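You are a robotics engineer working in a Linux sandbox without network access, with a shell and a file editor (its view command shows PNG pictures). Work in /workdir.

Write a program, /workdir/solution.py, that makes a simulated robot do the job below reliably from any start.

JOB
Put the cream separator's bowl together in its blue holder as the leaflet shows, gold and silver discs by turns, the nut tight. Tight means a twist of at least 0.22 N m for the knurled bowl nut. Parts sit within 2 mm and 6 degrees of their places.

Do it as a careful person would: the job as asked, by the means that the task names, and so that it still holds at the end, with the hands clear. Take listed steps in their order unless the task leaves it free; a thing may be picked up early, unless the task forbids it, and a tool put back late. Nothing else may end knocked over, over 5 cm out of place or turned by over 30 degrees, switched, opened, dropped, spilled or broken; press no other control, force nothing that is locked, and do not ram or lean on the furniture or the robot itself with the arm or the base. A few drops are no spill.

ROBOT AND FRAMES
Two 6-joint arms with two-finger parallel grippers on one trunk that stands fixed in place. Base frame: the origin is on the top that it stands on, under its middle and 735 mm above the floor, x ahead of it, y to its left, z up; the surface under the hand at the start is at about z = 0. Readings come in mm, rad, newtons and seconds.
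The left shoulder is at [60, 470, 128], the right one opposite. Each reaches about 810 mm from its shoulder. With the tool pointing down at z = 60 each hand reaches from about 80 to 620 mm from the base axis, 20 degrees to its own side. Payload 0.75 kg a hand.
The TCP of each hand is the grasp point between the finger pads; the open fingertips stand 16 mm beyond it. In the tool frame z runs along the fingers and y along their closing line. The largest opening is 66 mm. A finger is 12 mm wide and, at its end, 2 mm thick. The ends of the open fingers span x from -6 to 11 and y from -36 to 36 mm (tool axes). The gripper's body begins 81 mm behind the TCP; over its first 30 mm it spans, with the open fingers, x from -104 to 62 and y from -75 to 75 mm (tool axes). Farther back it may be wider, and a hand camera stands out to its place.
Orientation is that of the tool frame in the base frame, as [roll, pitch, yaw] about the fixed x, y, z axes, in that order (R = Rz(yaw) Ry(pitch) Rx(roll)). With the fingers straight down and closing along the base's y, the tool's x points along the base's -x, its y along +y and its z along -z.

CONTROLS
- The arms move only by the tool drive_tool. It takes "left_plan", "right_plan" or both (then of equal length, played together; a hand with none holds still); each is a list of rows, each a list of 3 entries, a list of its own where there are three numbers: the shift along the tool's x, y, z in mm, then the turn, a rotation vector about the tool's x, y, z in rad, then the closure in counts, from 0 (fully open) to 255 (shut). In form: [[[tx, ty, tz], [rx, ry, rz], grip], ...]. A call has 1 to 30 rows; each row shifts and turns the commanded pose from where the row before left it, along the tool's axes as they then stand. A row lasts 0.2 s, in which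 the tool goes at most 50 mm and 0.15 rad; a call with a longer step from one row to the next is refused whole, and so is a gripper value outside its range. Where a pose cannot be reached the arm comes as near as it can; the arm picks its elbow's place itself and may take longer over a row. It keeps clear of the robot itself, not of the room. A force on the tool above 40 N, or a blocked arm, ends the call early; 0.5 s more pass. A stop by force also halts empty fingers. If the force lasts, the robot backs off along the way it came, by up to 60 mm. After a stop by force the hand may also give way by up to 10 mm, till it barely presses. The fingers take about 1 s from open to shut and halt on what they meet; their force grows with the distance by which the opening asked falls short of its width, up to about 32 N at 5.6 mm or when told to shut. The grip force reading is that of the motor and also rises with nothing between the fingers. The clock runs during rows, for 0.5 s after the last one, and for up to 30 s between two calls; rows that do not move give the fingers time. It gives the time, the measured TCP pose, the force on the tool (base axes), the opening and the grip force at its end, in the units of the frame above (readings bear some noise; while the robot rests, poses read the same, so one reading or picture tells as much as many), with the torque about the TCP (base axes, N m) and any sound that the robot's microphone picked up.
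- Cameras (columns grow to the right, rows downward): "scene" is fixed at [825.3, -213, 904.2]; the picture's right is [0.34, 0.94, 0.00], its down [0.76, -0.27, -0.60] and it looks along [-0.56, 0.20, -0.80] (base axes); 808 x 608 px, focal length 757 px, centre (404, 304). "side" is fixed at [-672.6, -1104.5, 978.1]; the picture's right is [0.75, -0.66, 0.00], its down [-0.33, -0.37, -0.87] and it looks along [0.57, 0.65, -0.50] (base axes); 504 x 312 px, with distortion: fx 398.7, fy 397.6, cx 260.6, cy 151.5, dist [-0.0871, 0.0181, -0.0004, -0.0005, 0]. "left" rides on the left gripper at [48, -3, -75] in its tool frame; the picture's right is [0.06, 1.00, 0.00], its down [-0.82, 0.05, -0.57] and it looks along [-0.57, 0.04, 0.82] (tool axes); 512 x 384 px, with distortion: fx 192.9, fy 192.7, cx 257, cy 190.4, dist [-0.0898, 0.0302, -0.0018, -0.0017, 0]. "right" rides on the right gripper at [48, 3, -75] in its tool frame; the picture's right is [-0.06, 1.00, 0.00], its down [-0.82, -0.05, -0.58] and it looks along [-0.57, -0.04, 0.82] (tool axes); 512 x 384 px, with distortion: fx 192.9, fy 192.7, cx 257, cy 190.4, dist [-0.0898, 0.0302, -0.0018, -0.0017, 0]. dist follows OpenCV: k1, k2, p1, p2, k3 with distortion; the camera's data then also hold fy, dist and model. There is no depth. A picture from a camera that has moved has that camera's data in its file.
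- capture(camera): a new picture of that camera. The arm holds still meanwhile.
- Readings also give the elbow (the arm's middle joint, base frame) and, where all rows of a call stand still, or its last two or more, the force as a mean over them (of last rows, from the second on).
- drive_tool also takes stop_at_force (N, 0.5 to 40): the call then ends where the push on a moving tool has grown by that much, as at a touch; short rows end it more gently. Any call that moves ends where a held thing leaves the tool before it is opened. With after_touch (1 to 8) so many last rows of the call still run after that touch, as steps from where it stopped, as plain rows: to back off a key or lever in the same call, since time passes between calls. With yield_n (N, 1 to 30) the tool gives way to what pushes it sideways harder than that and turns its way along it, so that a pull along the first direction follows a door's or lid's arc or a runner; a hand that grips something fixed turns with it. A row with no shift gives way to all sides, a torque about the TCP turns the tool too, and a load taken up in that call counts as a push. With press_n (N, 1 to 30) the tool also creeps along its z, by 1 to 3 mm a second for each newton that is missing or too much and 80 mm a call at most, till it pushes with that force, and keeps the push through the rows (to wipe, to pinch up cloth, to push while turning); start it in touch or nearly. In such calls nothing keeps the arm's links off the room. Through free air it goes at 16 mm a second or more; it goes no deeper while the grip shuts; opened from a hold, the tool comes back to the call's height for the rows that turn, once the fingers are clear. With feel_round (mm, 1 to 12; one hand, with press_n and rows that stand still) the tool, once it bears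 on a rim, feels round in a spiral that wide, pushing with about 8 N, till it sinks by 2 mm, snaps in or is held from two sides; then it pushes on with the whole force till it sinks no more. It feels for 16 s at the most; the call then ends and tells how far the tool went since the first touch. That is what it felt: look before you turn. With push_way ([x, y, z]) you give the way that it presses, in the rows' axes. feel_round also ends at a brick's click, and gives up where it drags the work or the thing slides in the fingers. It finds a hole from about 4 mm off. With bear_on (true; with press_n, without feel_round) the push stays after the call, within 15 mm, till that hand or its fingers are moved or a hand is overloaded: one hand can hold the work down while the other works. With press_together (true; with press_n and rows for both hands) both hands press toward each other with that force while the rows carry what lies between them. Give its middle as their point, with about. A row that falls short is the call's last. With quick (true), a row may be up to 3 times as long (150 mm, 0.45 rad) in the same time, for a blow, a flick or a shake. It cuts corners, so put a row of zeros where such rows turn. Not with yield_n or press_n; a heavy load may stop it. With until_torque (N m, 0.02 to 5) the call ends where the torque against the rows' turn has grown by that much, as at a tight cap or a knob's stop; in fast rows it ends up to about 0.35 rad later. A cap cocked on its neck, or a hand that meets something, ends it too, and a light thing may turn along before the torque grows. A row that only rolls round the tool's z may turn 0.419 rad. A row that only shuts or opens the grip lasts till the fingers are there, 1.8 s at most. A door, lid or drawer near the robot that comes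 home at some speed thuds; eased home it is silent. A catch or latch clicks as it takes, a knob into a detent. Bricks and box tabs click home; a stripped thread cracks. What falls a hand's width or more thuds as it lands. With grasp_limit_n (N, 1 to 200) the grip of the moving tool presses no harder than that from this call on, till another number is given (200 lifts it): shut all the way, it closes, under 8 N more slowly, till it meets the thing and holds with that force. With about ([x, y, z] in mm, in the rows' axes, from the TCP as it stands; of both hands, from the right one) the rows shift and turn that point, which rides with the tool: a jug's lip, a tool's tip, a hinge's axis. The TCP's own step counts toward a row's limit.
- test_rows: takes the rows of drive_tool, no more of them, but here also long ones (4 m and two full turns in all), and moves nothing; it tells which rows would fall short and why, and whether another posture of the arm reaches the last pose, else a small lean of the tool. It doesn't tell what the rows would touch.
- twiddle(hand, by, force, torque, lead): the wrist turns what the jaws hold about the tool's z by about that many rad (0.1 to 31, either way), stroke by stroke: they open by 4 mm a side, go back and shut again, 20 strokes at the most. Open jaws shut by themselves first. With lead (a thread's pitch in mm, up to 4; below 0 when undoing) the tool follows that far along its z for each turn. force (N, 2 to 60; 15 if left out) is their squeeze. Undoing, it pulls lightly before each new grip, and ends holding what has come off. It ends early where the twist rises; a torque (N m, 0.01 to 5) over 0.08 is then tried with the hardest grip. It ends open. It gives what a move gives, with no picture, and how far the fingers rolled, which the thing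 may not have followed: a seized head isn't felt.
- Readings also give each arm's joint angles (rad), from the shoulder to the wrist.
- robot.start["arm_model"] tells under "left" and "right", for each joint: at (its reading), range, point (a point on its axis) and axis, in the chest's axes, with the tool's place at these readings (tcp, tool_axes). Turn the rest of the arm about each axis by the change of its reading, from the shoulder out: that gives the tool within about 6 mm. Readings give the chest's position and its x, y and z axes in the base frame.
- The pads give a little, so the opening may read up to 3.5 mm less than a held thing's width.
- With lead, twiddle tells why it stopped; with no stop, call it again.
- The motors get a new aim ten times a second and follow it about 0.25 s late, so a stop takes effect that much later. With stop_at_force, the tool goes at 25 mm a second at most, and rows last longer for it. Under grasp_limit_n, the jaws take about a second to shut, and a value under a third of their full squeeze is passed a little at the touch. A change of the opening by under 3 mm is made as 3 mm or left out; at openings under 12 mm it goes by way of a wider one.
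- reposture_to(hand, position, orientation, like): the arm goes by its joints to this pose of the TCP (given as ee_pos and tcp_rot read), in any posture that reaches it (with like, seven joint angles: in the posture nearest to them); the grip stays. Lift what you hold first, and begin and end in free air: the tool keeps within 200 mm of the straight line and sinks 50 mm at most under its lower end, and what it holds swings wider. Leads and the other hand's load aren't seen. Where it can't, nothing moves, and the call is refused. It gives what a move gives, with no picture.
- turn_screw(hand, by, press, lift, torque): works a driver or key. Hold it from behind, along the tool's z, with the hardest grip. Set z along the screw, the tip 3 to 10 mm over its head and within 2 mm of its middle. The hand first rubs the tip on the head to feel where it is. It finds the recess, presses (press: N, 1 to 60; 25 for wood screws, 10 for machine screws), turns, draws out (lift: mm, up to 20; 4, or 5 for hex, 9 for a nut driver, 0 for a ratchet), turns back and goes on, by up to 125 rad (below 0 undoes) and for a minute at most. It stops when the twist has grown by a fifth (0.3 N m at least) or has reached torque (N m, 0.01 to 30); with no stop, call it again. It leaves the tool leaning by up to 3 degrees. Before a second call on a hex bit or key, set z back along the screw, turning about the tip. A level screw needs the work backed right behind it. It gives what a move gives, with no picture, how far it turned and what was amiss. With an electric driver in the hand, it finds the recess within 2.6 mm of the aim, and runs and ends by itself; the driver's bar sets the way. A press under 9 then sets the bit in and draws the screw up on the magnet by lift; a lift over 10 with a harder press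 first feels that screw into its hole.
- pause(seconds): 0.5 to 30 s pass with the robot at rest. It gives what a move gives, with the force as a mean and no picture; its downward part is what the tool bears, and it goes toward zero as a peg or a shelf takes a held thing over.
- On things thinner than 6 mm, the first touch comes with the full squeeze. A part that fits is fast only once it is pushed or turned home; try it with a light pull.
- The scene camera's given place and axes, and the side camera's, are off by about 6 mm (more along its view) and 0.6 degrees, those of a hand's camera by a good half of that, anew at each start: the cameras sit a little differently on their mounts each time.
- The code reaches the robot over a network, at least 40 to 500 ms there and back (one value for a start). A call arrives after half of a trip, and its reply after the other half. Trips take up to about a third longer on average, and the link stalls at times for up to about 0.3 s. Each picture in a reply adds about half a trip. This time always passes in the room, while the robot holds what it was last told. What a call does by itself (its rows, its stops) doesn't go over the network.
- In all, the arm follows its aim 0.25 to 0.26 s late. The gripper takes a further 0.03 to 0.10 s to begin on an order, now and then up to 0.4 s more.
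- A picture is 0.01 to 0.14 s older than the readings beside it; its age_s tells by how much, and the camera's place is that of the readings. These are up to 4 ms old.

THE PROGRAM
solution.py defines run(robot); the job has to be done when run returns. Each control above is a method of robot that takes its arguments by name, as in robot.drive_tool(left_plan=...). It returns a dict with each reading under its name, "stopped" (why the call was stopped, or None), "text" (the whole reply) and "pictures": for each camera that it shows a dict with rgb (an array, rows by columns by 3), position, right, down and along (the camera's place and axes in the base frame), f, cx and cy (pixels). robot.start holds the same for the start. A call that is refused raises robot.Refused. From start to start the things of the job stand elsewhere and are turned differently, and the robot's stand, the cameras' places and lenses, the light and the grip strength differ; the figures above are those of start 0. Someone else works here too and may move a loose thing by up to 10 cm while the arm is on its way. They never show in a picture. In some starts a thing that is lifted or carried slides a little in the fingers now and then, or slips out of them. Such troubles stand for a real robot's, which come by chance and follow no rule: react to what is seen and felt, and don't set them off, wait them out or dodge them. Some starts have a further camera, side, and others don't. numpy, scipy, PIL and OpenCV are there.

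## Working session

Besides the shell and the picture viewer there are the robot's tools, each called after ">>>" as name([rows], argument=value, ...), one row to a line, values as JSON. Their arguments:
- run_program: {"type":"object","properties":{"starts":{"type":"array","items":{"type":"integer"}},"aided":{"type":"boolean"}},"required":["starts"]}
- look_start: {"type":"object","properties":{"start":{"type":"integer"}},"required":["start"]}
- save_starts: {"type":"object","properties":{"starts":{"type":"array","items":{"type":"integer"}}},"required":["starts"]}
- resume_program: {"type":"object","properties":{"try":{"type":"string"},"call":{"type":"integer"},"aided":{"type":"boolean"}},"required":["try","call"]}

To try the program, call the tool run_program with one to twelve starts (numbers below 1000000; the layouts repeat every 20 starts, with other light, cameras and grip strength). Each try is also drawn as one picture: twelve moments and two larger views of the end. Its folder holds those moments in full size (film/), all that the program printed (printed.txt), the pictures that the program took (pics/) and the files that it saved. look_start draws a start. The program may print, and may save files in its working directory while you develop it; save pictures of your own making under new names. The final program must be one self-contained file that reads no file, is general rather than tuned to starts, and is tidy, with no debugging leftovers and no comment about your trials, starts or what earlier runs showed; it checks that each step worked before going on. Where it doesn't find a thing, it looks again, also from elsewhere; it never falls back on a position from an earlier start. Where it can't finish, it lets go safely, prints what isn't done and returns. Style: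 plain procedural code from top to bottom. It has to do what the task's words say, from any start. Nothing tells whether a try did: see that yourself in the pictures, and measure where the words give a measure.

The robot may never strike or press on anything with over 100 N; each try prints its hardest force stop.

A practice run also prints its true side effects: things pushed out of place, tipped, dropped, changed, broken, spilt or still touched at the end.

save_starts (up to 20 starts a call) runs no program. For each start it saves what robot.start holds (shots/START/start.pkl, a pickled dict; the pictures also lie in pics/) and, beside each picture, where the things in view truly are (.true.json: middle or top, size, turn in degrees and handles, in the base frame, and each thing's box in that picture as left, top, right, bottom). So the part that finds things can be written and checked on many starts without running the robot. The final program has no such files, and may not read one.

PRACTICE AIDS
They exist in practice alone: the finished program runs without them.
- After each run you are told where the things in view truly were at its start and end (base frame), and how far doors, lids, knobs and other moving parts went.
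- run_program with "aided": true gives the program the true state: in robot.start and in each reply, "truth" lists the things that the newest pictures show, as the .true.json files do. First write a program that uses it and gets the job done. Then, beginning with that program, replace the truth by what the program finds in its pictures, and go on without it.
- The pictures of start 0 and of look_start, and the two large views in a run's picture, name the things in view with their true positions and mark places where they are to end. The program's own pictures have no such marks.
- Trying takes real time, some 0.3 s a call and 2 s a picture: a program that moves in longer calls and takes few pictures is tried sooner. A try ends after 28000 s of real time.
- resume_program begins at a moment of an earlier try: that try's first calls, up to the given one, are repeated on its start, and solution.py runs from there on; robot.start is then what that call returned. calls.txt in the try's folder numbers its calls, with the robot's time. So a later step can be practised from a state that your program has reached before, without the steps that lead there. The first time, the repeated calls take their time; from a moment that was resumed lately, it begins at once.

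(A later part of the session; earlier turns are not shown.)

>>> run_program(starts=[149,153,154,155,156,157,158,143,150,140])

```text
start 149: the program ran to its end; ended at 1338 s after 698 calls; force stops 0; side effects: none; picture: runs/029_start149/film.png
truly, at the start (base frame, mm): bowl spindle middle [441.0, -112.0, 64.0], turned -79.0 degrees; sealing ring middle [415.0, -360.0, 22.0], turned -90.0 degrees; milk distributor middle [319.0, -394.0, 39.0], turned 75.0 degrees; pipped disc middle [340.0, 170.0, 32.0], turned -90.0 degrees; plain disc middle [250.0, 85.0, 32.0], turned -90.0 degrees; pipped disc middle [250.0, 255.0, 32.0], turned -90.0 degrees; plain disc middle [340.0, 85.0, 32.0], turned -90.0 degrees; pipped disc middle [430.0, 170.0, 32.0], turned -90.0 degrees; plain disc middle [340.0, 255.0, 32.0], turned -90.0 degrees; pipped disc middle [430.0, 85.0, 32.0], turned -90.0 degrees; plain disc middle [250.0, 170.0, 32.0], turned -90.0 degrees; necked top disc middle [430.0, 255.0, 39.0], turned -90.0 degrees; bowl hood middle [207.0, -210.0, 46.0], turned 31.0 degrees; knurled bowl nut middle [220.0, -295.0, 18.0], turned 74.0 degrees; separator bowl holder middle [335.0, -85.0, 24.0], turned -90.0 degrees; separator parts board middle [345.0, -85.0, 20.0], turned -90.0 degrees
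truly, at the end (base frame, mm): bowl spindle middle [335.0, -85.0, 83.0], turned -92.0 degrees; sealing ring middle [334.0, -86.0, 49.0], turned -131.0 degrees; milk distributor middle [335.0, -85.0, 83.0], turned 118.0 degrees; pipped disc middle [334.0, -86.0, 73.0], turned -79.0 degrees; plain disc middle [334.0, -86.0, 77.0], turned -109.0 degrees; pipped disc middle [334.0, -85.0, 91.0], turned -79.0 degrees; plain disc middle [335.0, -86.0, 68.0], turned -105.0 degrees; pipped disc middle [334.0, -86.0, 82.0], turned -102.0 degrees; plain disc middle [334.0, -85.0, 95.0], turned -155.0 degrees; pipped disc middle [334.0, -85.0, 64.0], turned -108.0 degrees; plain disc middle [334.0, -86.0, 86.0], turned -106.0 degrees; necked top disc middle [334.0, -85.0, 107.0], turned -99.0 degrees; bowl hood middle [334.0, -85.0, 89.0], turned 24.0 degrees; knurled bowl nut middle [335.0, -85.0, 135.0], turned -49.0 degrees; separator bowl holder middle [335.0, -85.0, 24.0], turned -90.0 degrees; separator parts board middle [345.0, -85.0, 20.0], turned -90.0 degrees
None calls 699 cpu 103

start 153: the program ran to its end; ended at 1237 s after 712 calls; force stops 0; side effects: none; picture: runs/029_start153/film.png
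truly, at the start (base frame, mm): bowl spindle middle [458.0, -145.0, 64.0], turned 28.0 degrees; sealing ring middle [415.0, -360.0, 22.0], turned -90.0 degrees; milk distributor middle [472.0, -543.0, 35.0], turned 39.0 degrees; pipped disc middle [340.0, 170.0, 32.0], turned -90.0 degrees; plain disc middle [250.0, 85.0, 32.0], turned -90.0 degrees; pipped disc middle [250.0, 255.0, 32.0], turned -90.0 degrees; plain disc middle [340.0, 85.0, 32.0], turned -90.0 degrees; pipped disc middle [430.0, 170.0, 32.0], turned -90.0 degrees; plain disc middle [340.0, 255.0, 32.0], turned -90.0 degrees; pipped disc middle [430.0, 85.0, 32.0], turned -90.0 degrees; plain disc middle [250.0, 170.0, 32.0], turned -90.0 degrees; necked top disc middle [430.0, 255.0, 39.0], turned -90.0 degrees; bowl hood middle [180.0, -226.0, 44.0], turned 148.0 degrees; knurled bowl nut middle [271.0, -351.0, 18.0], turned -153.0 degrees; separator bowl holder middle [335.0, -85.0, 24.0], turned -90.0 degrees; separator parts board middle [345.0, -85.0, 20.0], turned -90.0 degrees
truly, at the end (base frame, mm): bowl spindle middle [335.0, -85.0, 83.0], turned -2.0 degrees; sealing ring middle [335.0, -85.0, 49.0], turned -130.0 degrees; milk distributor middle [335.0, -85.0, 83.0], turned 102.0 degrees; pipped disc middle [336.0, -85.0, 73.0], turned -83.0 degrees; plain disc middle [335.0, -85.0, 77.0], turned -108.0 degrees; pipped disc middle [335.0, -85.0, 91.0], turned -81.0 degrees; plain disc middle [335.0, -85.0, 68.0], turned -112.0 degrees; pipped disc middle [335.0, -85.0, 82.0], turned -103.0 degrees; plain disc middle [335.0, -84.0, 95.0], turned -89.0 degrees; pipped disc middle [335.0, -85.0, 64.0], turned -110.0 degrees; plain disc middle [335.0, -85.0, 86.0], turned -117.0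 degrees; necked top disc middle [335.0, -84.0, 107.0], turned -100.0 degrees; bowl hood middle [335.0, -86.0, 89.0], turned 131.0 degrees; knurled bowl nut middle [335.0, -85.0, 135.0], turned 84.0 degrees; separator bowl holder middle [335.0, -85.0, 24.0], turned -90.0 degrees; separator parts board middle [345.0, -85.0, 20.0], turned -90.0 degrees
None calls 713 cpu 106

start 154: the program ran to its end; ended at 289 s after 139 calls; force stops 0; side effects: none; picture: runs/029_start154/film.png
truly, at the start (base frame, mm): bowl spindle middle [371.0, -130.0, 64.0], turned 143.0 degrees; sealing ring middle [415.0, -260.0, 22.0], turned -90.0 degrees; milk distributor middle [491.0, -264.0, 39.0], turned -76.0 degrees; pipped disc middle [340.0, 270.0, 32.0], turned -90.0 degrees; plain disc middle [250.0, 185.0, 32.0], turned -90.0 degrees; pipped disc middle [250.0, 355.0, 32.0], turned -90.0 degrees; plain disc middle [340.0, 185.0, 32.0], turned -90.0 degrees; pipped disc middle [430.0, 270.0, 32.0], turned -90.0 degrees; plain disc middle [340.0, 355.0, 32.0], turned -90.0 degrees; pipped disc middle [430.0, 185.0, 32.0], turned -90.0 degrees; plain disc middle [250.0, 270.0, 32.0], turned -90.0 degrees; necked top disc middle [430.0, 355.0, 39.0], turned -90.0 degrees; bowl hood middle [264.0, -188.0, 46.0], turned -170.0 degrees; knurled bowl nut middle [296.0, -407.0, 18.0], turned 131.0 degrees; separator bowl holder middle [335.0, 15.0, 24.0], turned -90.0 degrees; separator parts board middle [345.0, 15.0, 20.0], turned -90.0 degrees
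truly, at the end (base frame, mm): bowl spindle middle [335.0, 14.0, 83.0], turned 180.0 degrees; sealing ring middle [415.0, -260.0, 22.0], turned -90.0 degrees; milk distributor middle [491.0, -264.0, 39.0], turned -76.0 degrees; pipped disc middle [340.0, 270.0, 32.0], turned -90.0 degrees; plain disc middle [250.0, 185.0, 32.0], turned -90.0 degrees; pipped disc middle [250.0, 355.0, 32.0], turned -90.0 degrees; plain disc middle [340.0, 185.0, 32.0], turned -90.0 degrees; pipped disc middle [430.0, 270.0, 32.0], turned -90.0 degrees; plain disc middle [340.0, 355.0, 32.0], turned -90.0 degrees; pipped disc middle [430.0, 185.0, 32.0], turned -90.0 degrees; plain disc middle [250.0, 270.0, 32.0], turned -90.0 degrees; necked top disc middle [430.0, 355.0, 39.0], turned -90.0 degrees; bowl hood middle [264.0, -188.0, 46.0], turned -170.0 degrees; knurled bowl nut middle [296.0, -407.0, 18.0], turned 131.0 degrees; separator parts board middle [345.0, 15.0, 20.0], turned -90.0 degrees; separator bowl holder middle [335.0, 15.0, 24.0], turned -90.0 degrees
None calls 140 cpu 76

start 155: the program ran to its end; ended at 1152 s after 720 calls; force stops 0; side effects: none; picture: runs/029_start155/film.png
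truly, at the start (base frame, mm): bowl spindle middle [427.0, -215.0, 64.0], turned 131.0 degrees; sealing ring middle [415.0, -360.0, 22.0], turned -90.0 degrees; milk distributor middle [345.0, -463.0, 39.0], turned 73.0 degrees; pipped disc middle [340.0, 170.0, 32.0], turned -90.0 degrees; plain disc middle [250.0, 85.0, 32.0], turned -90.0 degrees; pipped disc middle [250.0, 255.0, 32.0], turned -90.0 degrees; plain disc middle [340.0, 85.0, 32.0], turned -90.0 degrees; pipped disc middle [430.0, 170.0, 32.0], turned -90.0 degrees; plain disc middle [340.0, 255.0, 32.0], turned -90.0 degrees; pipped disc middle [430.0, 85.0, 32.0], turned -90.0 degrees; plain disc middle [250.0, 170.0, 32.0], turned -90.0 degrees; necked top disc middle [430.0, 255.0, 39.0], turned -90.0 degrees; bowl hood middle [245.0, -233.0, 46.0], turned -72.0 degrees; knurled bowl nut middle [287.0, -366.0, 18.0], turned 46.0 degrees; separator bowl holder middle [335.0, -85.0, 24.0], turned -90.0 degrees; separator parts board middle [345.0, -85.0, 20.0], turned -90.0 degrees
truly, at the end (base frame, mm): bowl spindle middle [335.0, -85.0, 83.0], turned 178.0 degrees; sealing ring middle [334.0, -86.0, 49.0], turned -148.0 degrees; milk distributor middle [335.0, -86.0, 83.0], turned 130.0 degrees; pipped disc middle [336.0, -86.0, 73.0], turned -80.0 degrees; plain disc middle [336.0, -86.0, 77.0], turned -110.0 degrees; pipped disc middle [335.0, -86.0, 91.0], turned -82.0 degrees; plain disc middle [336.0, -86.0, 68.0], turned -110.0 degrees; pipped disc middle [336.0, -85.0, 82.0], turned -107.0 degrees; plain disc middle [335.0, -86.0, 95.0], turned -163.0 degrees; pipped disc middle [335.0, -86.0, 64.0], turned -110.0 degrees; plain disc middle [336.0, -86.0, 86.0], turned -114.0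 degrees; necked top disc middle [336.0, -86.0, 107.0], turned -74.0 degrees; bowl hood middle [336.0, -85.0, 89.0], turned -66.0 degrees; knurled bowl nut middle [335.0, -85.0, 135.0], turned -70.0 degrees; separator bowl holder middle [335.0, -85.0, 24.0], turned -90.0 degrees; separator parts board middle [345.0, -85.0, 20.0], turned -90.0 degrees
None calls 721 cpu 106

start 156: the program ran to its end; ended at 1323 s after 776 calls; force stops 0; side effects: none; picture: runs/029_start156/film.png
truly, at the start (base frame, mm): bowl spindle middle [358.0, -110.0, 64.0], turned -16.0 degrees; sealing ring middle [415.0, -260.0, 22.0], turned -90.0 degrees; milk distributor middle [473.0, -390.0, 39.0], turned 90.0 degrees; pipped disc middle [340.0, 270.0, 32.0], turned -90.0 degrees; plain disc middle [250.0, 185.0, 32.0], turned -90.0 degrees; pipped disc middle [250.0, 355.0, 32.0], turned -90.0 degrees; plain disc middle [340.0, 185.0, 32.0], turned -90.0 degrees; pipped disc middle [430.0, 270.0, 32.0], turned -90.0 degrees; plain disc middle [340.0, 355.0, 32.0], turned -90.0 degrees; pipped disc middle [430.0, 185.0, 32.0], turned -90.0 degrees; plain disc middle [250.0, 270.0, 32.0], turned -90.0 degrees; necked top disc middle [430.0, 355.0, 39.0], turned -90.0 degrees; bowl hood middle [219.0, -189.0, 46.0], turned -158.0 degrees; knurled bowl nut middle [280.0, -350.0, 18.0], turned -110.0 degrees; separator bowl holder middle [335.0, 15.0, 24.0], turned -90.0 degrees; separator parts board middle [345.0, 15.0, 20.0], turned -90.0 degrees
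truly, at the end (base frame, mm): bowl spindle middle [335.0, 15.0, 83.0], turned -2.0 degrees; sealing ring middle [335.0, 15.0, 49.0], turned -123.0 degrees; milk distributor middle [335.0, 15.0, 83.0], turned 131.0 degrees; pipped disc middle [335.0, 15.0, 73.0], turned -123.0 degrees; plain disc middle [335.0, 15.0, 77.0], turned -102.0 degrees; pipped disc middle [335.0, 15.0, 91.0], turned -121.0 degrees; pipped disc middle [335.0, 15.0, 82.0], turned -136.0 degrees; plain disc middle [336.0, 15.0, 95.0], turned -135.0 degrees; necked top disc middle [336.0, 15.0, 107.0], turned -144.0 degrees; bowl hood middle [336.0, 15.0, 89.0], turned -159.0 degrees; knurled bowl nut middle [335.0, 15.0, 135.0], turned 133.0 degrees; separator parts board middle [345.0, 15.0, 20.0], turned -90.0 degrees; separator bowl holder middle [335.0, 15.0, 24.0], turned -90.0 degrees
None calls 777 cpu 84

start 157: the program ran to its end; ended at 1571 s after 767 calls; force stops 0; side effects: none; picture: runs/029_start157/film.png
truly, at the start (base frame, mm): bowl spindle middle [376.0, -216.0, 64.0], turned 87.0 degrees; sealing ring middle [415.0, -310.0, 22.0], turned -90.0 degrees; milk distributor middle [325.0, -440.0, 39.0], turned 75.0 degrees; pipped disc middle [340.0, 220.0, 32.0], turned -90.0 degrees; plain disc middle [250.0, 135.0, 32.0], turned -90.0 degrees; pipped disc middle [250.0, 305.0, 32.0], turned -90.0 degrees; plain disc middle [340.0, 135.0, 32.0], turned -90.0 degrees; pipped disc middle [430.0, 220.0, 32.0], turned -90.0 degrees; plain disc middle [340.0, 305.0, 32.0], turned -90.0 degrees; pipped disc middle [430.0, 135.0, 32.0], turned -90.0 degrees; plain disc middle [250.0, 220.0, 32.0], turned -90.0 degrees; necked top disc middle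 [430.0, 305.0, 39.0], turned -90.0 degrees; bowl hood middle [252.0, -174.0, 46.0], turned 162.0 degrees; knurled bowl nut middle [272.0, -310.0, 18.0], turned 163.0 degrees; separator bowl holder middle [335.0, -35.0, 24.0], turned -90.0 degrees; separator parts board middle [345.0, -35.0, 20.0], turned -90.0 degrees
truly, at the end (base frame, mm): bowl spindle middle [335.0, -35.0, 83.0], turned 88.0 degrees; sealing ring middle [335.0, -36.0, 49.0], turned -126.0 degrees; milk distributor middle [335.0, -35.0, 83.0], turned 120.0 degrees; pipped disc middle [335.0, -35.0, 73.0], turned -108.0 degrees; plain disc middle [335.0, -35.0, 77.0], turned -96.0 degrees; pipped disc middle [335.0, -35.0, 91.0], turned -109.0 degrees; plain disc middle [335.0, -35.0, 68.0], turned -108.0 degrees; pipped disc middle [335.0, -35.0, 82.0], turned -108.0 degrees; plain disc middle [335.0, -35.0, 95.0], turned -109.0 degrees; pipped disc middle [335.0, -35.0, 64.0], turned -108.0 degrees; plain disc middle [335.0, -35.0, 86.0], turned -95.0 degrees; necked top disc middle [336.0, -35.0, 107.0], turned -132.0 degrees; bowl hood middle [334.0, -36.0, 89.0], turned 157.0 degrees; knurled bowl nut middle [335.0, -35.0, 135.0], turned 36.0 degrees; separator bowl holder middle [335.0, -35.0, 24.0], turned -90.0 degrees; separator parts board middle [345.0, -35.0, 20.0], turned -90.0 degrees
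None calls 768 cpu 95

start 158: the program ran to its end; ended at 1512 s after 797 calls; force stops 0; side effects: none; picture: runs/029_start158/film.png
truly, at the start (base frame, mm): bowl spindle middle [474.0, -259.0, 64.0], turned 98.0 degrees; sealing ring middle [415.0, -360.0, 22.0], turned -90.0 degrees; milk distributor middle [342.0, -487.0, 39.0], turned 135.0 degrees; pipped disc middle [340.0, 170.0, 32.0], turned -90.0 degrees; plain disc middle [250.0, 85.0, 32.0], turned -90.0 degrees; pipped disc middle [250.0, 255.0, 32.0], turned -90.0 degrees; plain disc middle [340.0, 85.0, 32.0], turned -90.0 degrees; pipped disc middle [430.0, 170.0, 32.0], turned -90.0 degrees; plain disc middle [340.0, 255.0, 32.0], turned -90.0 degrees; pipped disc middle [430.0, 85.0, 32.0], turned -90.0 degrees; plain disc middle [250.0, 170.0, 32.0], turned -90.0 degrees; necked top disc middle [430.0, 255.0, 39.0], turned -90.0 degrees; bowl hood middle [237.0, -262.0, 46.0], turned 16.0 degrees; knurled bowl nut middle [301.0, -360.0, 18.0], turned 18.0 degrees; separator bowl holder middle [335.0, -85.0, 24.0], turned -90.0 degrees; separator parts board middle [345.0, -85.0, 20.0], turned -90.0 degrees
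truly, at the end (base frame, mm): bowl spindle middle [335.0, -85.0, 83.0], turned 90.0 degrees; sealing ring middle [335.0, -85.0, 50.0], turned -127.0 degrees; milk distributor middle [335.0, -84.0, 83.0], turned -168.0 degrees; pipped disc middle [343.0, 174.0, 32.0], turned -78.0 degrees; plain disc middle [335.0, -85.0, 77.0], turned -102.0 degrees; pipped disc middle [335.0, -84.0, 82.0], turned -76.0 degrees; plain disc middle [336.0, -84.0, 68.0], turned -103.0 degrees; pipped disc middle [336.0, -84.0, 73.0], turned -97.0 degrees; plain disc middle [340.0, 255.0, 32.0], turned -90.0 degrees; pipped disc middle [335.0, -83.0, 64.0], turned -108.0 degrees; plain disc middle [335.0, -84.0, 86.0], turned -63.0 degrees; necked top disc middle [430.0, 255.0, 39.0], turned -90.0 degrees; bowl hood middle [237.0, -262.0, 46.0], turned 16.0 degrees; knurled bowl nut middle [301.0, -360.0, 18.0], turned 18.0 degrees; separator bowl holder middle [335.0, -85.0, 24.0], turned -90.0 degrees; separator parts board middle [345.0, -85.0, 20.0], turned -90.0 degrees
None calls 798 cpu 267

start 143: the program ran to its end; ended at 1402 s after 800 calls; force stops 0; side effects: none; picture: runs/029_start143/film.png
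truly, at the start (base frame, mm): bowl spindle middle [459.0, -94.0, 64.0], turned -40.0 degrees; sealing ring middle [415.0, -310.0, 22.0], turned -90.0 degrees; milk distributor middle [307.0, -433.0, 39.0], turned 68.0 degrees; pipped disc middle [340.0, 220.0, 32.0], turned -90.0 degrees; plain disc middle [250.0, 135.0, 32.0], turned -90.0 degrees; pipped disc middle [250.0, 305.0, 32.0], turned -90.0 degrees; plain disc middle [340.0, 135.0, 32.0], turned -90.0 degrees; pipped disc middle [430.0, 220.0, 32.0], turned -90.0 degrees; plain disc middle [340.0, 305.0, 32.0], turned -90.0 degrees; pipped disc middle [430.0, 135.0, 32.0], turned -90.0 degrees; plain disc middle [250.0, 220.0, 32.0], turned -90.0 degrees; necked top disc middle [430.0, 305.0, 39.0], turned -90.0 degrees; bowl hood middle [222.0, -207.0, 46.0], turned -67.0 degrees; knurled bowl nut middle [292.0, -302.0, 18.0], turned 45.0 degrees; separator bowl holder middle [335.0, -35.0, 24.0], turned -90.0 degrees; separator parts board middle [345.0, -35.0, 20.0], turned -90.0 degrees
truly, at the end (base frame, mm): bowl spindle middle [335.0, -35.0, 83.0], turned -2.0 degrees; sealing ring middle [335.0, -36.0, 49.0], turned -128.0 degrees; milk distributor middle [335.0, -35.0, 83.0], turned 111.0 degrees; pipped disc middle [336.0, -36.0, 73.0], turned -104.0 degrees; plain disc middle [335.0, -36.0, 77.0], turned -96.0 degrees; pipped disc middle [335.0, -35.0, 91.0], turned -108.0 degrees; plain disc middle [335.0, -35.0, 68.0], turned -106.0 degrees; pipped disc middle [335.0, -35.0, 82.0], turned -106.0 degrees; plain disc middle [335.0, -36.0, 95.0], turned -120.0 degrees; pipped disc middle [335.0, -35.0, 64.0], turned -108.0 degrees; plain disc middle [335.0, -35.0, 86.0], turned -95.0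 degrees; necked top disc middle [336.0, -36.0, 107.0], turned -132.0 degrees; bowl hood middle [335.0, -36.0, 89.0], turned -71.0 degrees; knurled bowl nut middle [335.0, -35.0, 135.0], turned -58.0 degrees; separator bowl holder middle [335.0, -35.0, 24.0], turned -90.0 degrees; separator parts board middle [345.0, -35.0, 20.0], turned -90.0 degrees
None calls 801 cpu 92

start 150: the program ran to its end; ended at 1239 s after 740 calls; force stops 0; side effects: none; picture: runs/029_start150/film.png
truly, at the start (base frame, mm): bowl spindle middle [458.0, -178.0, 64.0], turned -8.0 degrees; sealing ring middle [415.0, -260.0, 22.0], turned -90.0 degrees; milk distributor middle [476.0, -443.0, 35.0], turned -32.0 degrees; pipped disc middle [340.0, 270.0, 32.0], turned -90.0 degrees; plain disc middle [250.0, 185.0, 32.0], turned -90.0 degrees; pipped disc middle [250.0, 355.0, 32.0], turned -90.0 degrees; plain disc middle [340.0, 185.0, 32.0], turned -90.0 degrees; pipped disc middle [430.0, 270.0, 32.0], turned -90.0 degrees; plain disc middle [340.0, 355.0, 32.0], turned -90.0 degrees; pipped disc middle [430.0, 185.0, 32.0], turned -90.0 degrees; plain disc middle [250.0, 270.0, 32.0], turned -90.0 degrees; necked top disc middle [430.0, 355.0, 39.0], turned -90.0 degrees; bowl hood middle [210.0, -165.0, 46.0], turned -140.0 degrees; knurled bowl nut middle [260.0, -312.0, 18.0], turned -73.0 degrees; separator bowl holder middle [335.0, 15.0, 24.0], turned -90.0 degrees; separator parts board middle [345.0, 15.0, 20.0], turned -90.0 degrees
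truly, at the end (base frame, mm): bowl spindle middle [335.0, 15.0, 83.0], turned -2.0 degrees; sealing ring middle [334.0, 15.0, 49.0], turned -122.0 degrees; milk distributor middle [335.0, 15.0, 83.0], turned 26.0 degrees; pipped disc middle [334.0, 15.0, 73.0], turned -116.0 degrees; plain disc middle [335.0, 15.0, 77.0], turned -95.0 degrees; pipped disc middle [334.0, 15.0, 91.0], turned -118.0 degrees; plain disc middle [335.0, 14.0, 68.0], turned -106.0 degrees; pipped disc middle [335.0, 15.0, 82.0], turned -105.0 degrees; plain disc middle [334.0, 15.0, 95.0], turned -129.0 degrees; pipped disc middle [335.0, 14.0, 64.0], turned -117.0 degrees; plain disc middle [335.0, 15.0, 86.0], turned -107.0 degrees; necked top disc middle [334.0, 15.0, 107.0], turned -128.0 degrees; bowl hood middle [335.0, 14.0, 89.0], turned -151.0 degrees; knurled bowl nut middle [335.0, 15.0, 135.0], turned -44.0 degrees; separator parts board middle [345.0, 15.0, 20.0], turned -90.0 degrees; separator bowl holder middle [335.0, 15.0, 24.0], turned -90.0 degrees
None calls 741 cpu 78

start 140: the program ran to its end; ended at 1271 s after 715 calls; force stops 0; side effects: none; picture: runs/029_start140/film.png
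truly, at the start (base frame, mm): bowl spindle middle [464.0, -147.0, 64.0], turned 66.0 degrees; sealing ring middle [415.0, -260.0, 22.0], turned -90.0 degrees; milk distributor middle [353.0, -391.0, 39.0], turned -34.0 degrees; pipped disc middle [340.0, 270.0, 32.0], turned -90.0 degrees; plain disc middle [250.0, 185.0, 32.0], turned -90.0 degrees; pipped disc middle [250.0, 355.0, 32.0], turned -90.0 degrees; plain disc middle [340.0, 185.0, 32.0], turned -90.0 degrees; pipped disc middle [430.0, 270.0, 32.0], turned -90.0 degrees; plain disc middle [340.0, 355.0, 32.0], turned -90.0 degrees; pipped disc middle [430.0, 185.0, 32.0], turned -90.0 degrees; plain disc middle [250.0, 270.0, 32.0], turned -90.0 degrees; necked top disc middle [430.0, 355.0, 39.0], turned -90.0 degrees; bowl hood middle [261.0, -390.0, 46.0], turned 38.0 degrees; knurled bowl nut middle [285.0, -295.0, 18.0], turned -90.0 degrees; separator bowl holder middle [335.0, 15.0, 24.0], turned -90.0 degrees; separator parts board middle [345.0, 15.0, 20.0], turned -90.0 degrees
truly, at the end (base frame, mm): bowl spindle middle [335.0, 15.0, 83.0], turned 87.0 degrees; sealing ring middle [334.0, 15.0, 49.0], turned -123.0 degrees; milk distributor middle [335.0, 15.0, 83.0], turned 12.0 degrees; pipped disc middle [336.0, 14.0, 73.0], turned -117.0 degrees; plain disc middle [336.0, 15.0, 77.0], turned -96.0 degrees; pipped disc middle [335.0, 15.0, 91.0], turned -117.0 degrees; plain disc middle [336.0, 15.0, 68.0], turned -107.0 degrees; pipped disc middle [336.0, 15.0, 82.0], turned -106.0 degrees; plain disc middle [335.0, 15.0, 95.0], turned -129.0 degrees; pipped disc middle [336.0, 15.0, 64.0], turned -118.0 degrees; plain disc middle [336.0, 15.0, 86.0], turned -106.0 degrees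; necked top disc middle [335.0, 15.0, 107.0], turned -130.0 degrees; bowl hood middle [336.0, 15.0, 89.0], turned 72.0 degrees; knurled bowl nut middle [335.0, 15.0, 135.0], turned -58.0 degrees; separator parts board middle [345.0, 15.0, 20.0], turned -90.0 degrees; separator bowl holder middle [335.0, 15.0, 24.0], turned -90.0 degrees
None calls 716 cpu 79
```

```bash
cd /workdir; for s in 149 153 154 155 156 157 158 143 150 140; do echo "== $s"; grep -E "Trying|twists|bowl is|Stopped|Trace" runs/029_start$s/out.txt | cut -c1-200; done; cat dev/o.sh
```

```text
== 149
Trying again: the nut has slid in the fingers.
twists 0.115 [0.   0.18 0.26 0.28 0.34 0.33 0.33 0.39] 28.0
The bowl is together, and its nut has taken 0.35 N m.
== 153
twists 0.1 [0.   0.26 0.29 0.31 0.38] 27.0
The bowl is together, and its nut has taken 0.34 N m.
== 154
Trying again: the ring is out of reach.
Trying again: the ring is out of reach.
Trying again: the ring is out of reach.
Trying again: the ring is out of reach.
Trying again: the ring is out of reach.
Trying again: the ring is out of reach.
Trying again: the ring is out of reach.
Stopped: the ring could not be set on. Not done: set the ring on, set the distributor on, set the gold disc on, set the silver disc on, set the gold disc on, set the silver disc on, set the gold disc 
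== 155
Trying again: the ring is not in the hand.
twists 0.105 [0.   0.27 0.28 0.3  0.35 0.38] 33.1
The bowl is together, and its nut has taken 0.36 N m.
== 156
Trying again: the nut sat askew in the fingers.
twists 0.11 [ 0.    0.17  0.13  0.03  0.06  0.21  0.28  0.31  0.34  0.23  0.26  0.28 -0.01] 19.9
The bowl is together, and its nut has taken 0.33 N m.
== 157
Trying again: the ring is not on its seat.
Trying again: the hood is not in the hand.
twists 0.08 [0.   0.29 0.3  0.29 0.35 0.29 0.08] 32.7
The bowl is together, and its nut has taken 0.32 N m.
== 158
Trying again: the left hand was stopped.
Trying again: the gold disc is not where it was.
Trying again: no gold disc was found.
Trying again: no gold disc was found.
Trying again: no gold disc was found.
Trying again: no gold disc was found.
Trying again: no gold disc was found.
Trying again: no gold disc was found.
Trying again: no gold disc was found.
Stopped: the gold disc could not be set on. Not done: set the gold disc on, set the silver disc on, set the top disc on, set the hood on, set the nut on, tighten the nut.
== 143
Trying again: the ring is not on its seat.
twists 0.115 [0.   0.21 0.17 0.09 0.14 0.26 0.28 0.32 0.33 0.35 0.41] 30.4
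The bowl is together, and its nut has taken 0.38 N m.
== 150
twists 0.07 [0.   0.08 0.24 0.26 0.33 0.33 0.32 0.42] 28.0
The bowl is together, and its nut has taken 0.37 N m.
== 140
twists 0.095 [0.   0.1  0.23 0.29 0.28 0.34 0.3  0.24 0.15] 27.2
The bowl is together, and its nut has taken 0.32 N m.
#!/bin/sh
# compact view of out.txt: sink steps joined on one line
python3 - "$@" <<'P'
import sys,re
L=open('/workdir/runs/%s/out.txt'%sys.argv[1]).read().split('\n');steps=len(sys.argv)>2 and sys.argv[2]=='s';buf=[]
for l in L:
    l=re.sub(r' +',' ',l).replace('[ ','[').replace(' ]',']');l=re.sub(r'(\.\d\d)\d+',r'\1',l)
    if l.startswith(' . '):
        v=[float(x) for x in re.findall(r'-?[\d.]+',l[3:])];buf.append('%.1f,%.1f,%.0f'%tuple(v[:3]));continue
    if buf and steps: print('    ',' '.join(buf))
    buf=[]
    print(l[:400])
P
```

```bash
cd /workdir; sh dev/o.sh 029_start154 | cut -c1-260 | head -40; echo; echo ------; sh dev/o.sh 029_start158 | cut -c1-260 | tail -45
```

```text
[('top disc', [95.0, 340.0, 27.0], 0.75), ('spindle', [36.0, -145.0, 9.0], 0.73), ('silver disc', [5.0, 340.0, 27.0], 0.79), ('silver disc', [5.0, 170.0, 26.0], 0.77), ('distributor', [156.0, -279.0, 9.0], 0.76)] 14
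===== 0 spindle # 42
pick spindle right 0.78 0.24 [36.34 -144.51 8.93] 0.0
 at [-0.24 0.17 0.58]
 shake [-0.6 -1.3 -0.7] [-3.68 -1.78 8.83] 11.4
foot 0.17 0.67
foot 0.16 0.52
 down 20 [2.08 -0.66 -0.28] 0.00
 down 12 [-0.09 0.19 0.82] 0.01
 down 3 [0.05 0.03 1.25] 0.00
 down 0.5 [-0.02 0.03 0.85] 0.00
 shake [-0.9 -1.3 -0.8] [-3.74 -1.69 9.17] 65.7
sits True spindle [0.32 -0.24 -0.23] 0.0 0.88
===== 1 ring # 90
Trying again: the ring is out of reach.
Trying again: the ring is out of reach.
Trying again: the ring is out of reach.
Trying again: the ring is out of reach.
Trying again: the ring is out of reach.
Trying again: the ring is out of reach.
Trying again: the ring is out of reach.
Stopped: the ring could not be set on. Not done: set the ring on, set the distributor on, set the gold disc on, set the silver disc on, set the gold disc on, set the silver disc on, set the gold disc on, set the silver disc on, set the gold disc on, set the si


------
 down 68.5 [-0.18 0.6 -0.63] 0.00
 down 39.64 [-1.05 0.22 0.06] 0.00
 shake [0.6 1.5 -1.4] [-3.17 14.2 0.8] 66.1
sits True gold disc [1.69 -2.23 -0.42] 0.0 0.93
===== 6 silver disc # 337
pick silver disc right 1.17 0.24 [-84.86 169.97 25.62] 0.0
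 at [0.33 0.63 0.2]
 shake [1.3 1. -1.8] [6.04 -2.11 -5.49] 48.7
 down 85.5 [0.18 -0.64 0.04] 0.01
 down 77.5 [0.07 0.24 2.33] 0.00
 down 68.5 [-0.12 -0.42 0.15] 0.01
 down 44.11 [-1.4 -1.2 -1.4] 0.02
 shake [-1.6 -2.5 -0.81] [-3.24 18.28 12.38] 66.1
sits True silver disc [0.56 0.24 0.31] 0.0 0.83
===== 7 gold disc # 379
pick gold disc left -1.37 0.48 [-84.95 340.31 26.09] 0.0
 at [0.03 0.01 -0.59]
 shake [-0.8 0.31 -0.1] [-4.83 11.14 5.3] 48.2
 down 85.5 [-0.53 0.36 -0.43] 0.00
 down 77.5 [0.1 -0.87 -0.46] 0.00
 down 68.5 [-0.2 -0.24 0.25] 0.00
 down 48.58 [-0.5 0.15 -0.69] 0.01
 shake [-0.3 0.9 -1.51] [-2.69 7.95 2.39] 66.1
sits True gold disc [0.42 -0.68 -0.24] 0.0 0.88
===== 8 silver disc # 423
pick silver disc left -1.57 0.48 [-84.97 255.53 26.06] 0.0
 at [-0.26 0.75 0.19]
 shake [-1. 1. -1.4] [3.52 7.86 -8.09] 49.3
hold silver disc 0.76 [-3.76 0.12 2.4 0.01 0.25 -0.] 49.3
 down 85.5 [-0.63 -0.06 0.41] 0.00
 down 77.5 [-0.53 -0.09 -0.61] 0.00
 down 68.5 [-0.23 -0.62 0.2] 0.00
 down 53.05 [-0.11 -0.31 -0.55] 0.00
 shake [0.1 0.4 -0.8] [-3.94 7.2 1.25] 66.1
sits True silver disc [0.45 0.72 -0.43] 0.0 0.77
===== 9 gold disc # 461
Trying again: no gold disc was found.
Trying again: no gold disc was found.
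Trying again: no gold disc was found.
Trying again: no gold disc was found.
Trying again: no gold disc was found.
Trying again: no gold disc was found.
Trying again: no gold disc was found.
Stopped: the gold disc could not be set on. Not done: set the gold disc on, set the silver disc on, set the top disc on, set the hood on, set the nut on, tighten the nut.
```

```bash
cd /workdir; cat dev/replay.py dev/res.py dev/pv.py /tmp/c.py /tmp/ed.py; ls runs/029_start158 | head -30; ls runs/029_start158/pics | wc -l
```

```text
"""A robot that replays a logged try (valid while the calls are the same)."""
import sys,pickle,glob; sys.path.insert(0,'/workdir/dev')
import numpy as np
from PIL import Image
class End(BaseException): pass
class Replay:
    class Refused(Exception): pass
    def __init__(s,run,at=0,until=10**9):
        s.L=pickle.load(open(f'/workdir/runs/{run}/log.pkl','rb'));s.i=at;s.until=until;d=f'/workdir/runs/{run}/pics/'
        files=sorted((f for f in glob.glob(d+'*.png') if '/000_' not in f),key=lambda f:int(f.split('/')[-1].split('_')[0]))
        caps=[i for i,l in enumerate(s.L) if l[0]=='capture'];s.files=dict(zip(caps,files[len(files)-len(caps):]))
        s.start=s.L[0][2];s.log=s.L[:at+1]
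        for c,p in (s.start.get('pictures') or {}).items():
            try: p['rgb']=np.array(Image.open(d+f'000_{c}.png').convert('RGB'))
            except FileNotFoundError: pass
    def reply(s,i):
        r=dict(s.L[i][2])
        if i in s.files: r['pictures']={c:dict(p,rgb=np.array(Image.open(s.files[i]).convert('RGB'))) for c,p in r['pictures'].items()}
        return r
    def __getattr__(s,name):
        def call(**kw):
            s.i+=1
            if s.i>=len(s.L) or s.i>s.until or s.L[s.i][0]!=name: raise End(s.i,name)
            s.log.append(s.L[s.i]);return s.reply(s.i)
        return call
def cell_at(run,k):
    cell,n=pickle.load(open(f'/workdir/runs/{run}/cell{k}.pkl','rb'));cell['robot']=Replay(run,n);return cell
"""python3 dev/res.py RUN K : writes solution.py that resumes RUN before step K; prints the call number"""
import sys,pickle
run,k=sys.argv[1],int(sys.argv[2])
sys.path.insert(0,'/workdir/dev')
cell,n=pickle.load(open(f'/workdir/runs/{run}/cell{k}.pkl','rb'))
n+=cell.get('n0',0)
open('/workdir/solution.py','w').write(f'''import sys; sys.path.insert(0,'/workdir/dev')
import wrap,pickle
from core import *
def body(robot):
    cell,n=pickle.load(open('/workdir/runs/{run}/cell{k}.pkl','rb'));cell['robot']=robot;cell['k']={k}-1;cell['n0']={n}
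    for j,p in enumerate([p for p in cell['parts'] if p['seated']]):
        if p['kind']!='nut': p['frame']=raised(cell['axis'],min([s for m,s in STEPS if m==p['name']],key=lambda s:abs(s+28-p['frame'][2,3])))
    part=[p for p in cell['parts'] if p['name']=='nut'];part=part and part[0];seat=STEPS[-1][1]
    try:
        for name,seat in STEPS[{k}:{sys.argv[3] if len(sys.argv)>3 else 99}]:
            checkpoint(cell,name);part=add_part(cell,name,seat)
        if {len(sys.argv)<=3}: checkpoint(cell,'tighten');print('TIGHT',tighten(cell,part,seat))
    except Trouble as t: print('Stopped',t)
    stand_clear(cell)
def run(robot): wrap.main(robot,body)
''')
print(run,n)
import sys,pickle; sys.path.insert(0,'/workdir/dev')
from core import *
from PIL import Image
np.set_printoptions(precision=2,suppress=True,linewidth=200)
NAMES={'spindle':'bowl spindle','ring':'sealing ring','distributor':'milk distributor','hood':'bowl hood','nut':'knurled bowl nut','top disc':'necked top disc'}
def show(ims,cols=2,out='/workdir/dev/v.png'):
    h=max(i.shape[0] for i in ims);w=max(i.shape[1] for i in ims);rows=(len(ims)+cols-1)//cols
    W=np.zeros((rows*h,cols*w,3),np.uint8)
    for k,i in enumerate(ims): W[(k//cols)*h:(k//cols)*h+i.shape[0],(k%cols)*w:(k%cols)*w+i.shape[1]]=i
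    Image.fromarray(W).save(out)
def side_view(pic,base,half=40,z0=-5,z1=115,res=5,lines=True):
    # image on the vertical plane through the axis, facing the camera
    eye=pic['pose'][:3,3];d=eye-base;d[2]=0;d/=norm(d);r=np.cross(UP,d)
    u=np.arange(-half,half,1/res);z=np.arange(z1,z0,-1/res)
    P=base+u[None,:,None]*r+z[:,None,None]*UP
    uv=project(pic,carry(inv(pic['pose']),P)).astype(np.float32)
    im=cv2.remap(pic['rgb'],uv[...,0],uv[...,1],cv2.INTER_CUBIC)
    if lines:
        for zz in range(0,int(z1),10):
            for uu in range(-40,41,10): cv2.circle(im,(int((uu+half)*res),int((z1-zz)*res)),1,(255,0,0),-1)
    return im
def crop(pic,centre,size,n=400,edges=None,cols=None):
    c=carry(inv(pic['pose']),np.array(centre,float));px=project(pic,c);h=size*pic['f']/norm(c)*(norm(c)/c[2])**.7
    s=n/(2*h);M=np.array([[s,0,n/2-s*px[0]],[0,s,n/2-s*px[1]]])
    im=cv2.warpAffine(pic['rgb'],M,(n,n),flags=cv2.INTER_CUBIC)
    if edges is not None:
        for k,e in enumerate(edges):
            p,_,ok=in_picture(pic,*np.hsplit(carry_edges(inv(pic['pose']),e),2))
            for q in p[ok]: cv2.circle(im,tuple(np.round(M@np.r_[q,1]).astype(int)),1,[(255,0,0),(0,255,0),(0,255,255),(255,0,255)][k%4],-1)
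    return im
def base_of(st,H,kind):
    t=[t for t in st['truth'] if t['name']==NAMES[kind]][0]
    return np.r_[t['centre'][:2],t['foot_top_z'][0]]-H
import sys,os; sys.path.insert(0,'/workdir/dev');os.chdir('/tmp')
from replay import *
from pv import *
import core
core.note=lambda *a:None
def pics_of(run,k,n):
    cell=cell_at(run,k);r=cell['robot'];out=[]
    for i in sorted(r.files):
        if i>r.i and len(out)<n:
            rep=r.reply(i);name=list(rep['pictures'])[0];arm=[a for a in cell['arms'] if a['name']==name][0]
            j=i-1
            while name+'_width' not in r.L[j][2]: j-=1
            take_readings(arm,r.L[j][2]);pic=view_of(arm,rep['pictures'][name]);take_bearing(cell,arm,pic);out.append(pic)
    return out
if __name__=='__main__':
    def at(p,*e): return carry_edges(pose(np.r_[p,0]),np.vstack(e))
    a=pics_of('023_start6',13,1)[0];b=pics_of('023_start6',11,1)[0];c=pics_of('023_start6',2,1)[0];d=pics_of('023_start6',1,3)[2]
    show([crop(a,[-50,-310,12],22,380,[at([-50,-310],circle(5.5,9),circle(5.5,15))]),
      crop(b,[5,340,22],35,380,[at([5,340],circle(15,9),circle(15,26)),at([5,340],circle(9.5,36))]),
      crop(d,[80,-275,14],60,380,[at([80,-275],rectangle(40,15,19,2),rectangle(40,9,19,2))]),
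      crop(d,[80,-170,14],35,380,[at([80,-170],rectangle(16,16,19,2),rectangle(16,16,9,2))])],4)
def sub(f,a,b):
    p='/workdir/dev/parts/'+f;s=open(p).read();assert s.count(a)==1,(f,a,s.count(a));open(p,'w').write(s.replace(a,b))
def between(f,a,b,new):
    p='/workdir/dev/parts/'+f;s=open(p).read();i=s.index(a);j=s.index(b,i) if b else len(s);open(p,'w').write(s[:i]+new+s[j:])
calls.txt
cell0.pkl
cell1.pkl
cell2.pkl
cell3.pkl
cell4.pkl
cell5.pkl
cell6.pkl
cell7.pkl
cell8.pkl
cell9.pkl
film
film.png
log.pkl
out.txt
pics
printed.txt
solution.py
504
```

```bash
cd /workdir; sh dev/o.sh 029_start158 s | cut -c1-330 | head -75 | tail -52; cat runs/029_start158/printed.txt | head
```

```text
hold ring 0.77 [0.12 0.14 1.64 0.01 -0.04 -0.] 29.4
     0.5,-2.3,-71 0.6,-2.1,-66 0.7,0.2,-57 0.1,0.1,-53 -0.6,0.6,-48 -0.5,1.1,-43 -0.0,-0.9,-38 0.8,-0.0,-31 0.3,-1.0,-25 0.7,0.0,-19 0.6,-0.0,-13 0.4,0.2,-7 0.2,0.0,-2 -0.5,0.2,0
 down 39 [-0.49 0.22 0.11] 0.01
hold ring 0.72 [0.04 -0.17 -1.23 -0.01 0.03 -0.] 59.4
     0.0,1.0,-7 -0.2,0.7,-5 0.7,-0.8,-3 -0.6,0.0,-1 -1.3,0.4,-0
 down 31 [-1.31 0.38 -0.45] 0.02
     -1.4,0.5,-6 -0.4,0.2,-3 -0.5,-0.1,-0
 down 22.5 [-0.47 -0.05 -0.23] 0.02
 down 22.5 [-0.47 -0.05 -0.23] 0.02
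 shake [-1.2 -1.6 -1.6] [4.34 10.12 5.34] 66.1
sits True ring [-0.06 -0.89 -1.3] 0.0 0.97
===== 2 distributor # 134
pick distributor right 0.0 0.0 [6.94 -402.02 9.85] 0.00
     1.5,1.3,-16 0.2,0.3,-12 -0.4,-0.6,-8 -1.0,-0.2,-5 0.3,-0.4,-1 0.5,-0.3,-0
 at [0.5 -0.34 -0.32]
 shake [-1.5 -0.9 -0.1] [-5.08 9.13 1.94] 18.8
hold distributor 0.71 [0.09 0.02 0.04 0. 0. 0.] 18.8
hold distributor 0.72 [-0.01 0.04 0.02 0. 0. 0.] 18.8
     0.6,0.4,-1 0.2,0.0,1
 down 118 [0.22 0.02 0.75] 0.02
hold distributor 0.69 [0.02 0.1 0.04 0. -0. 0.] 18.8
     0.0,-0.1,-6 -0.5,-0.3,-5 -0.2,0.0,-3 -0.4,0.1,-1 -0.5,-0.3,-0
 down 110 [-0.49 -0.29 -0.47] 0.01
     -0.2,0.3,-5 -0.1,0.7,-1 -0.1,0.7,-0
 down 101 [-0.1 0.71 -0.1] 0.02
     0.1,1.1,-70 -0.2,0.7,-66 -0.1,0.2,-63 -0.2,0.6,-56 -0.4,0.0,-53 -0.5,0.0,-49 0.1,0.8,-43 -0.0,0.7,-39 0.2,0.9,-35 -0.3,0.1,-32 0.1,0.6,-27 -0.1,0.2,-23 0.3,0.8,-19 -0.2,-0.0,-15 -0.2,-0.1,-11 -0.1,-0.2,-5 -0.2,-0.1,-1 -0.2,-0.4,-0
 down 25.2 [-0.24 -0.38 -0.01] 0.00
 shake [-1.3 -1.8 -1.] [-1.74 16. -2.38] 66.1
sits True distributor [-0.45 -0.43 0.31] 0.0 0.77
===== 3 gold disc # 183
pick gold disc left -0.78 0.48 [95.11 170.09 25.62] 0.0
     -0.4,-1.6,-16 0.7,-0.1,-12 0.3,0.7,-8 -1.0,-0.9,-3 0.5,0.3,1
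 at [0.51 0.33 0.69]
 shake [-0.5 0.6 -0.4] [3.65 2.25 3.78] 47.6
     1.2,0.3,-26 0.9,-0.7,-18 -0.1,-0.1,-17 -0.6,-0.0,-12 -0.5,-0.8,-5 -0.6,0.2,-4 -0.6,-0.3,1
 down 85.5 [-0.55 -0.34 1.05] 0.00
     -0.5,-0.3,-6 0.2,0.4,-5 0.4,0.5,-4 0.8,-0.2,-0
 down 77.5 [0.81 -0.19 -0.14] 0.01
     0.7,-0.6,-7 0.5,0.7,-7 0.5,0.9,-5 0.7,0.7,-3 0.8,0.3,-0
 down 68.5 [0.81 0.3 -0.09] 0.01
     0.7,0.3,-34 0.8,0.1,-31 0.3,-0.4,-26 0.3,-0.2,-19 -0.2,0.3,-15 -0.0,0.4,-10 -0.8,1.8,-9 -0.8,1.8,-7 -0.4,1.2,1
 down 30.7 [-0.36 1.25 1.1] 0.03
 shake [6.2 6.9 -0.71] [-3.42 19.17 6.9] 65.2
sits True gold disc [1.01 -0.06 -0.31] 0.0 0.93
===== 4 silver disc # 229
pick silver disc right 1.17 0.4 [5.23 169.73 25.42] 0.0
     0.6,1.1,-13 0.3,0.9,-8 0.4,0.7,-2 0.8,0.8,0
 at [0.82 0.8 0.28]
 shake [-0.2 -0. -0.5] [4.2 3.35 -5.04] 48.7
hold silver disc 0.91 [-0.95 -0.22 0.66 -0.01 0.05 0.] 48.7
     0.2,1.2,-34 -0.4,-0.2,-28 0.3,0.7,-22 -0.3,-0.2,-16 -0.1,0.0,-10 0.3,0.3,-4 0.8,0.1,1
 down 85.5 [0.76 0.13 0.59] 0.00
None calls 798 cpu 267
```

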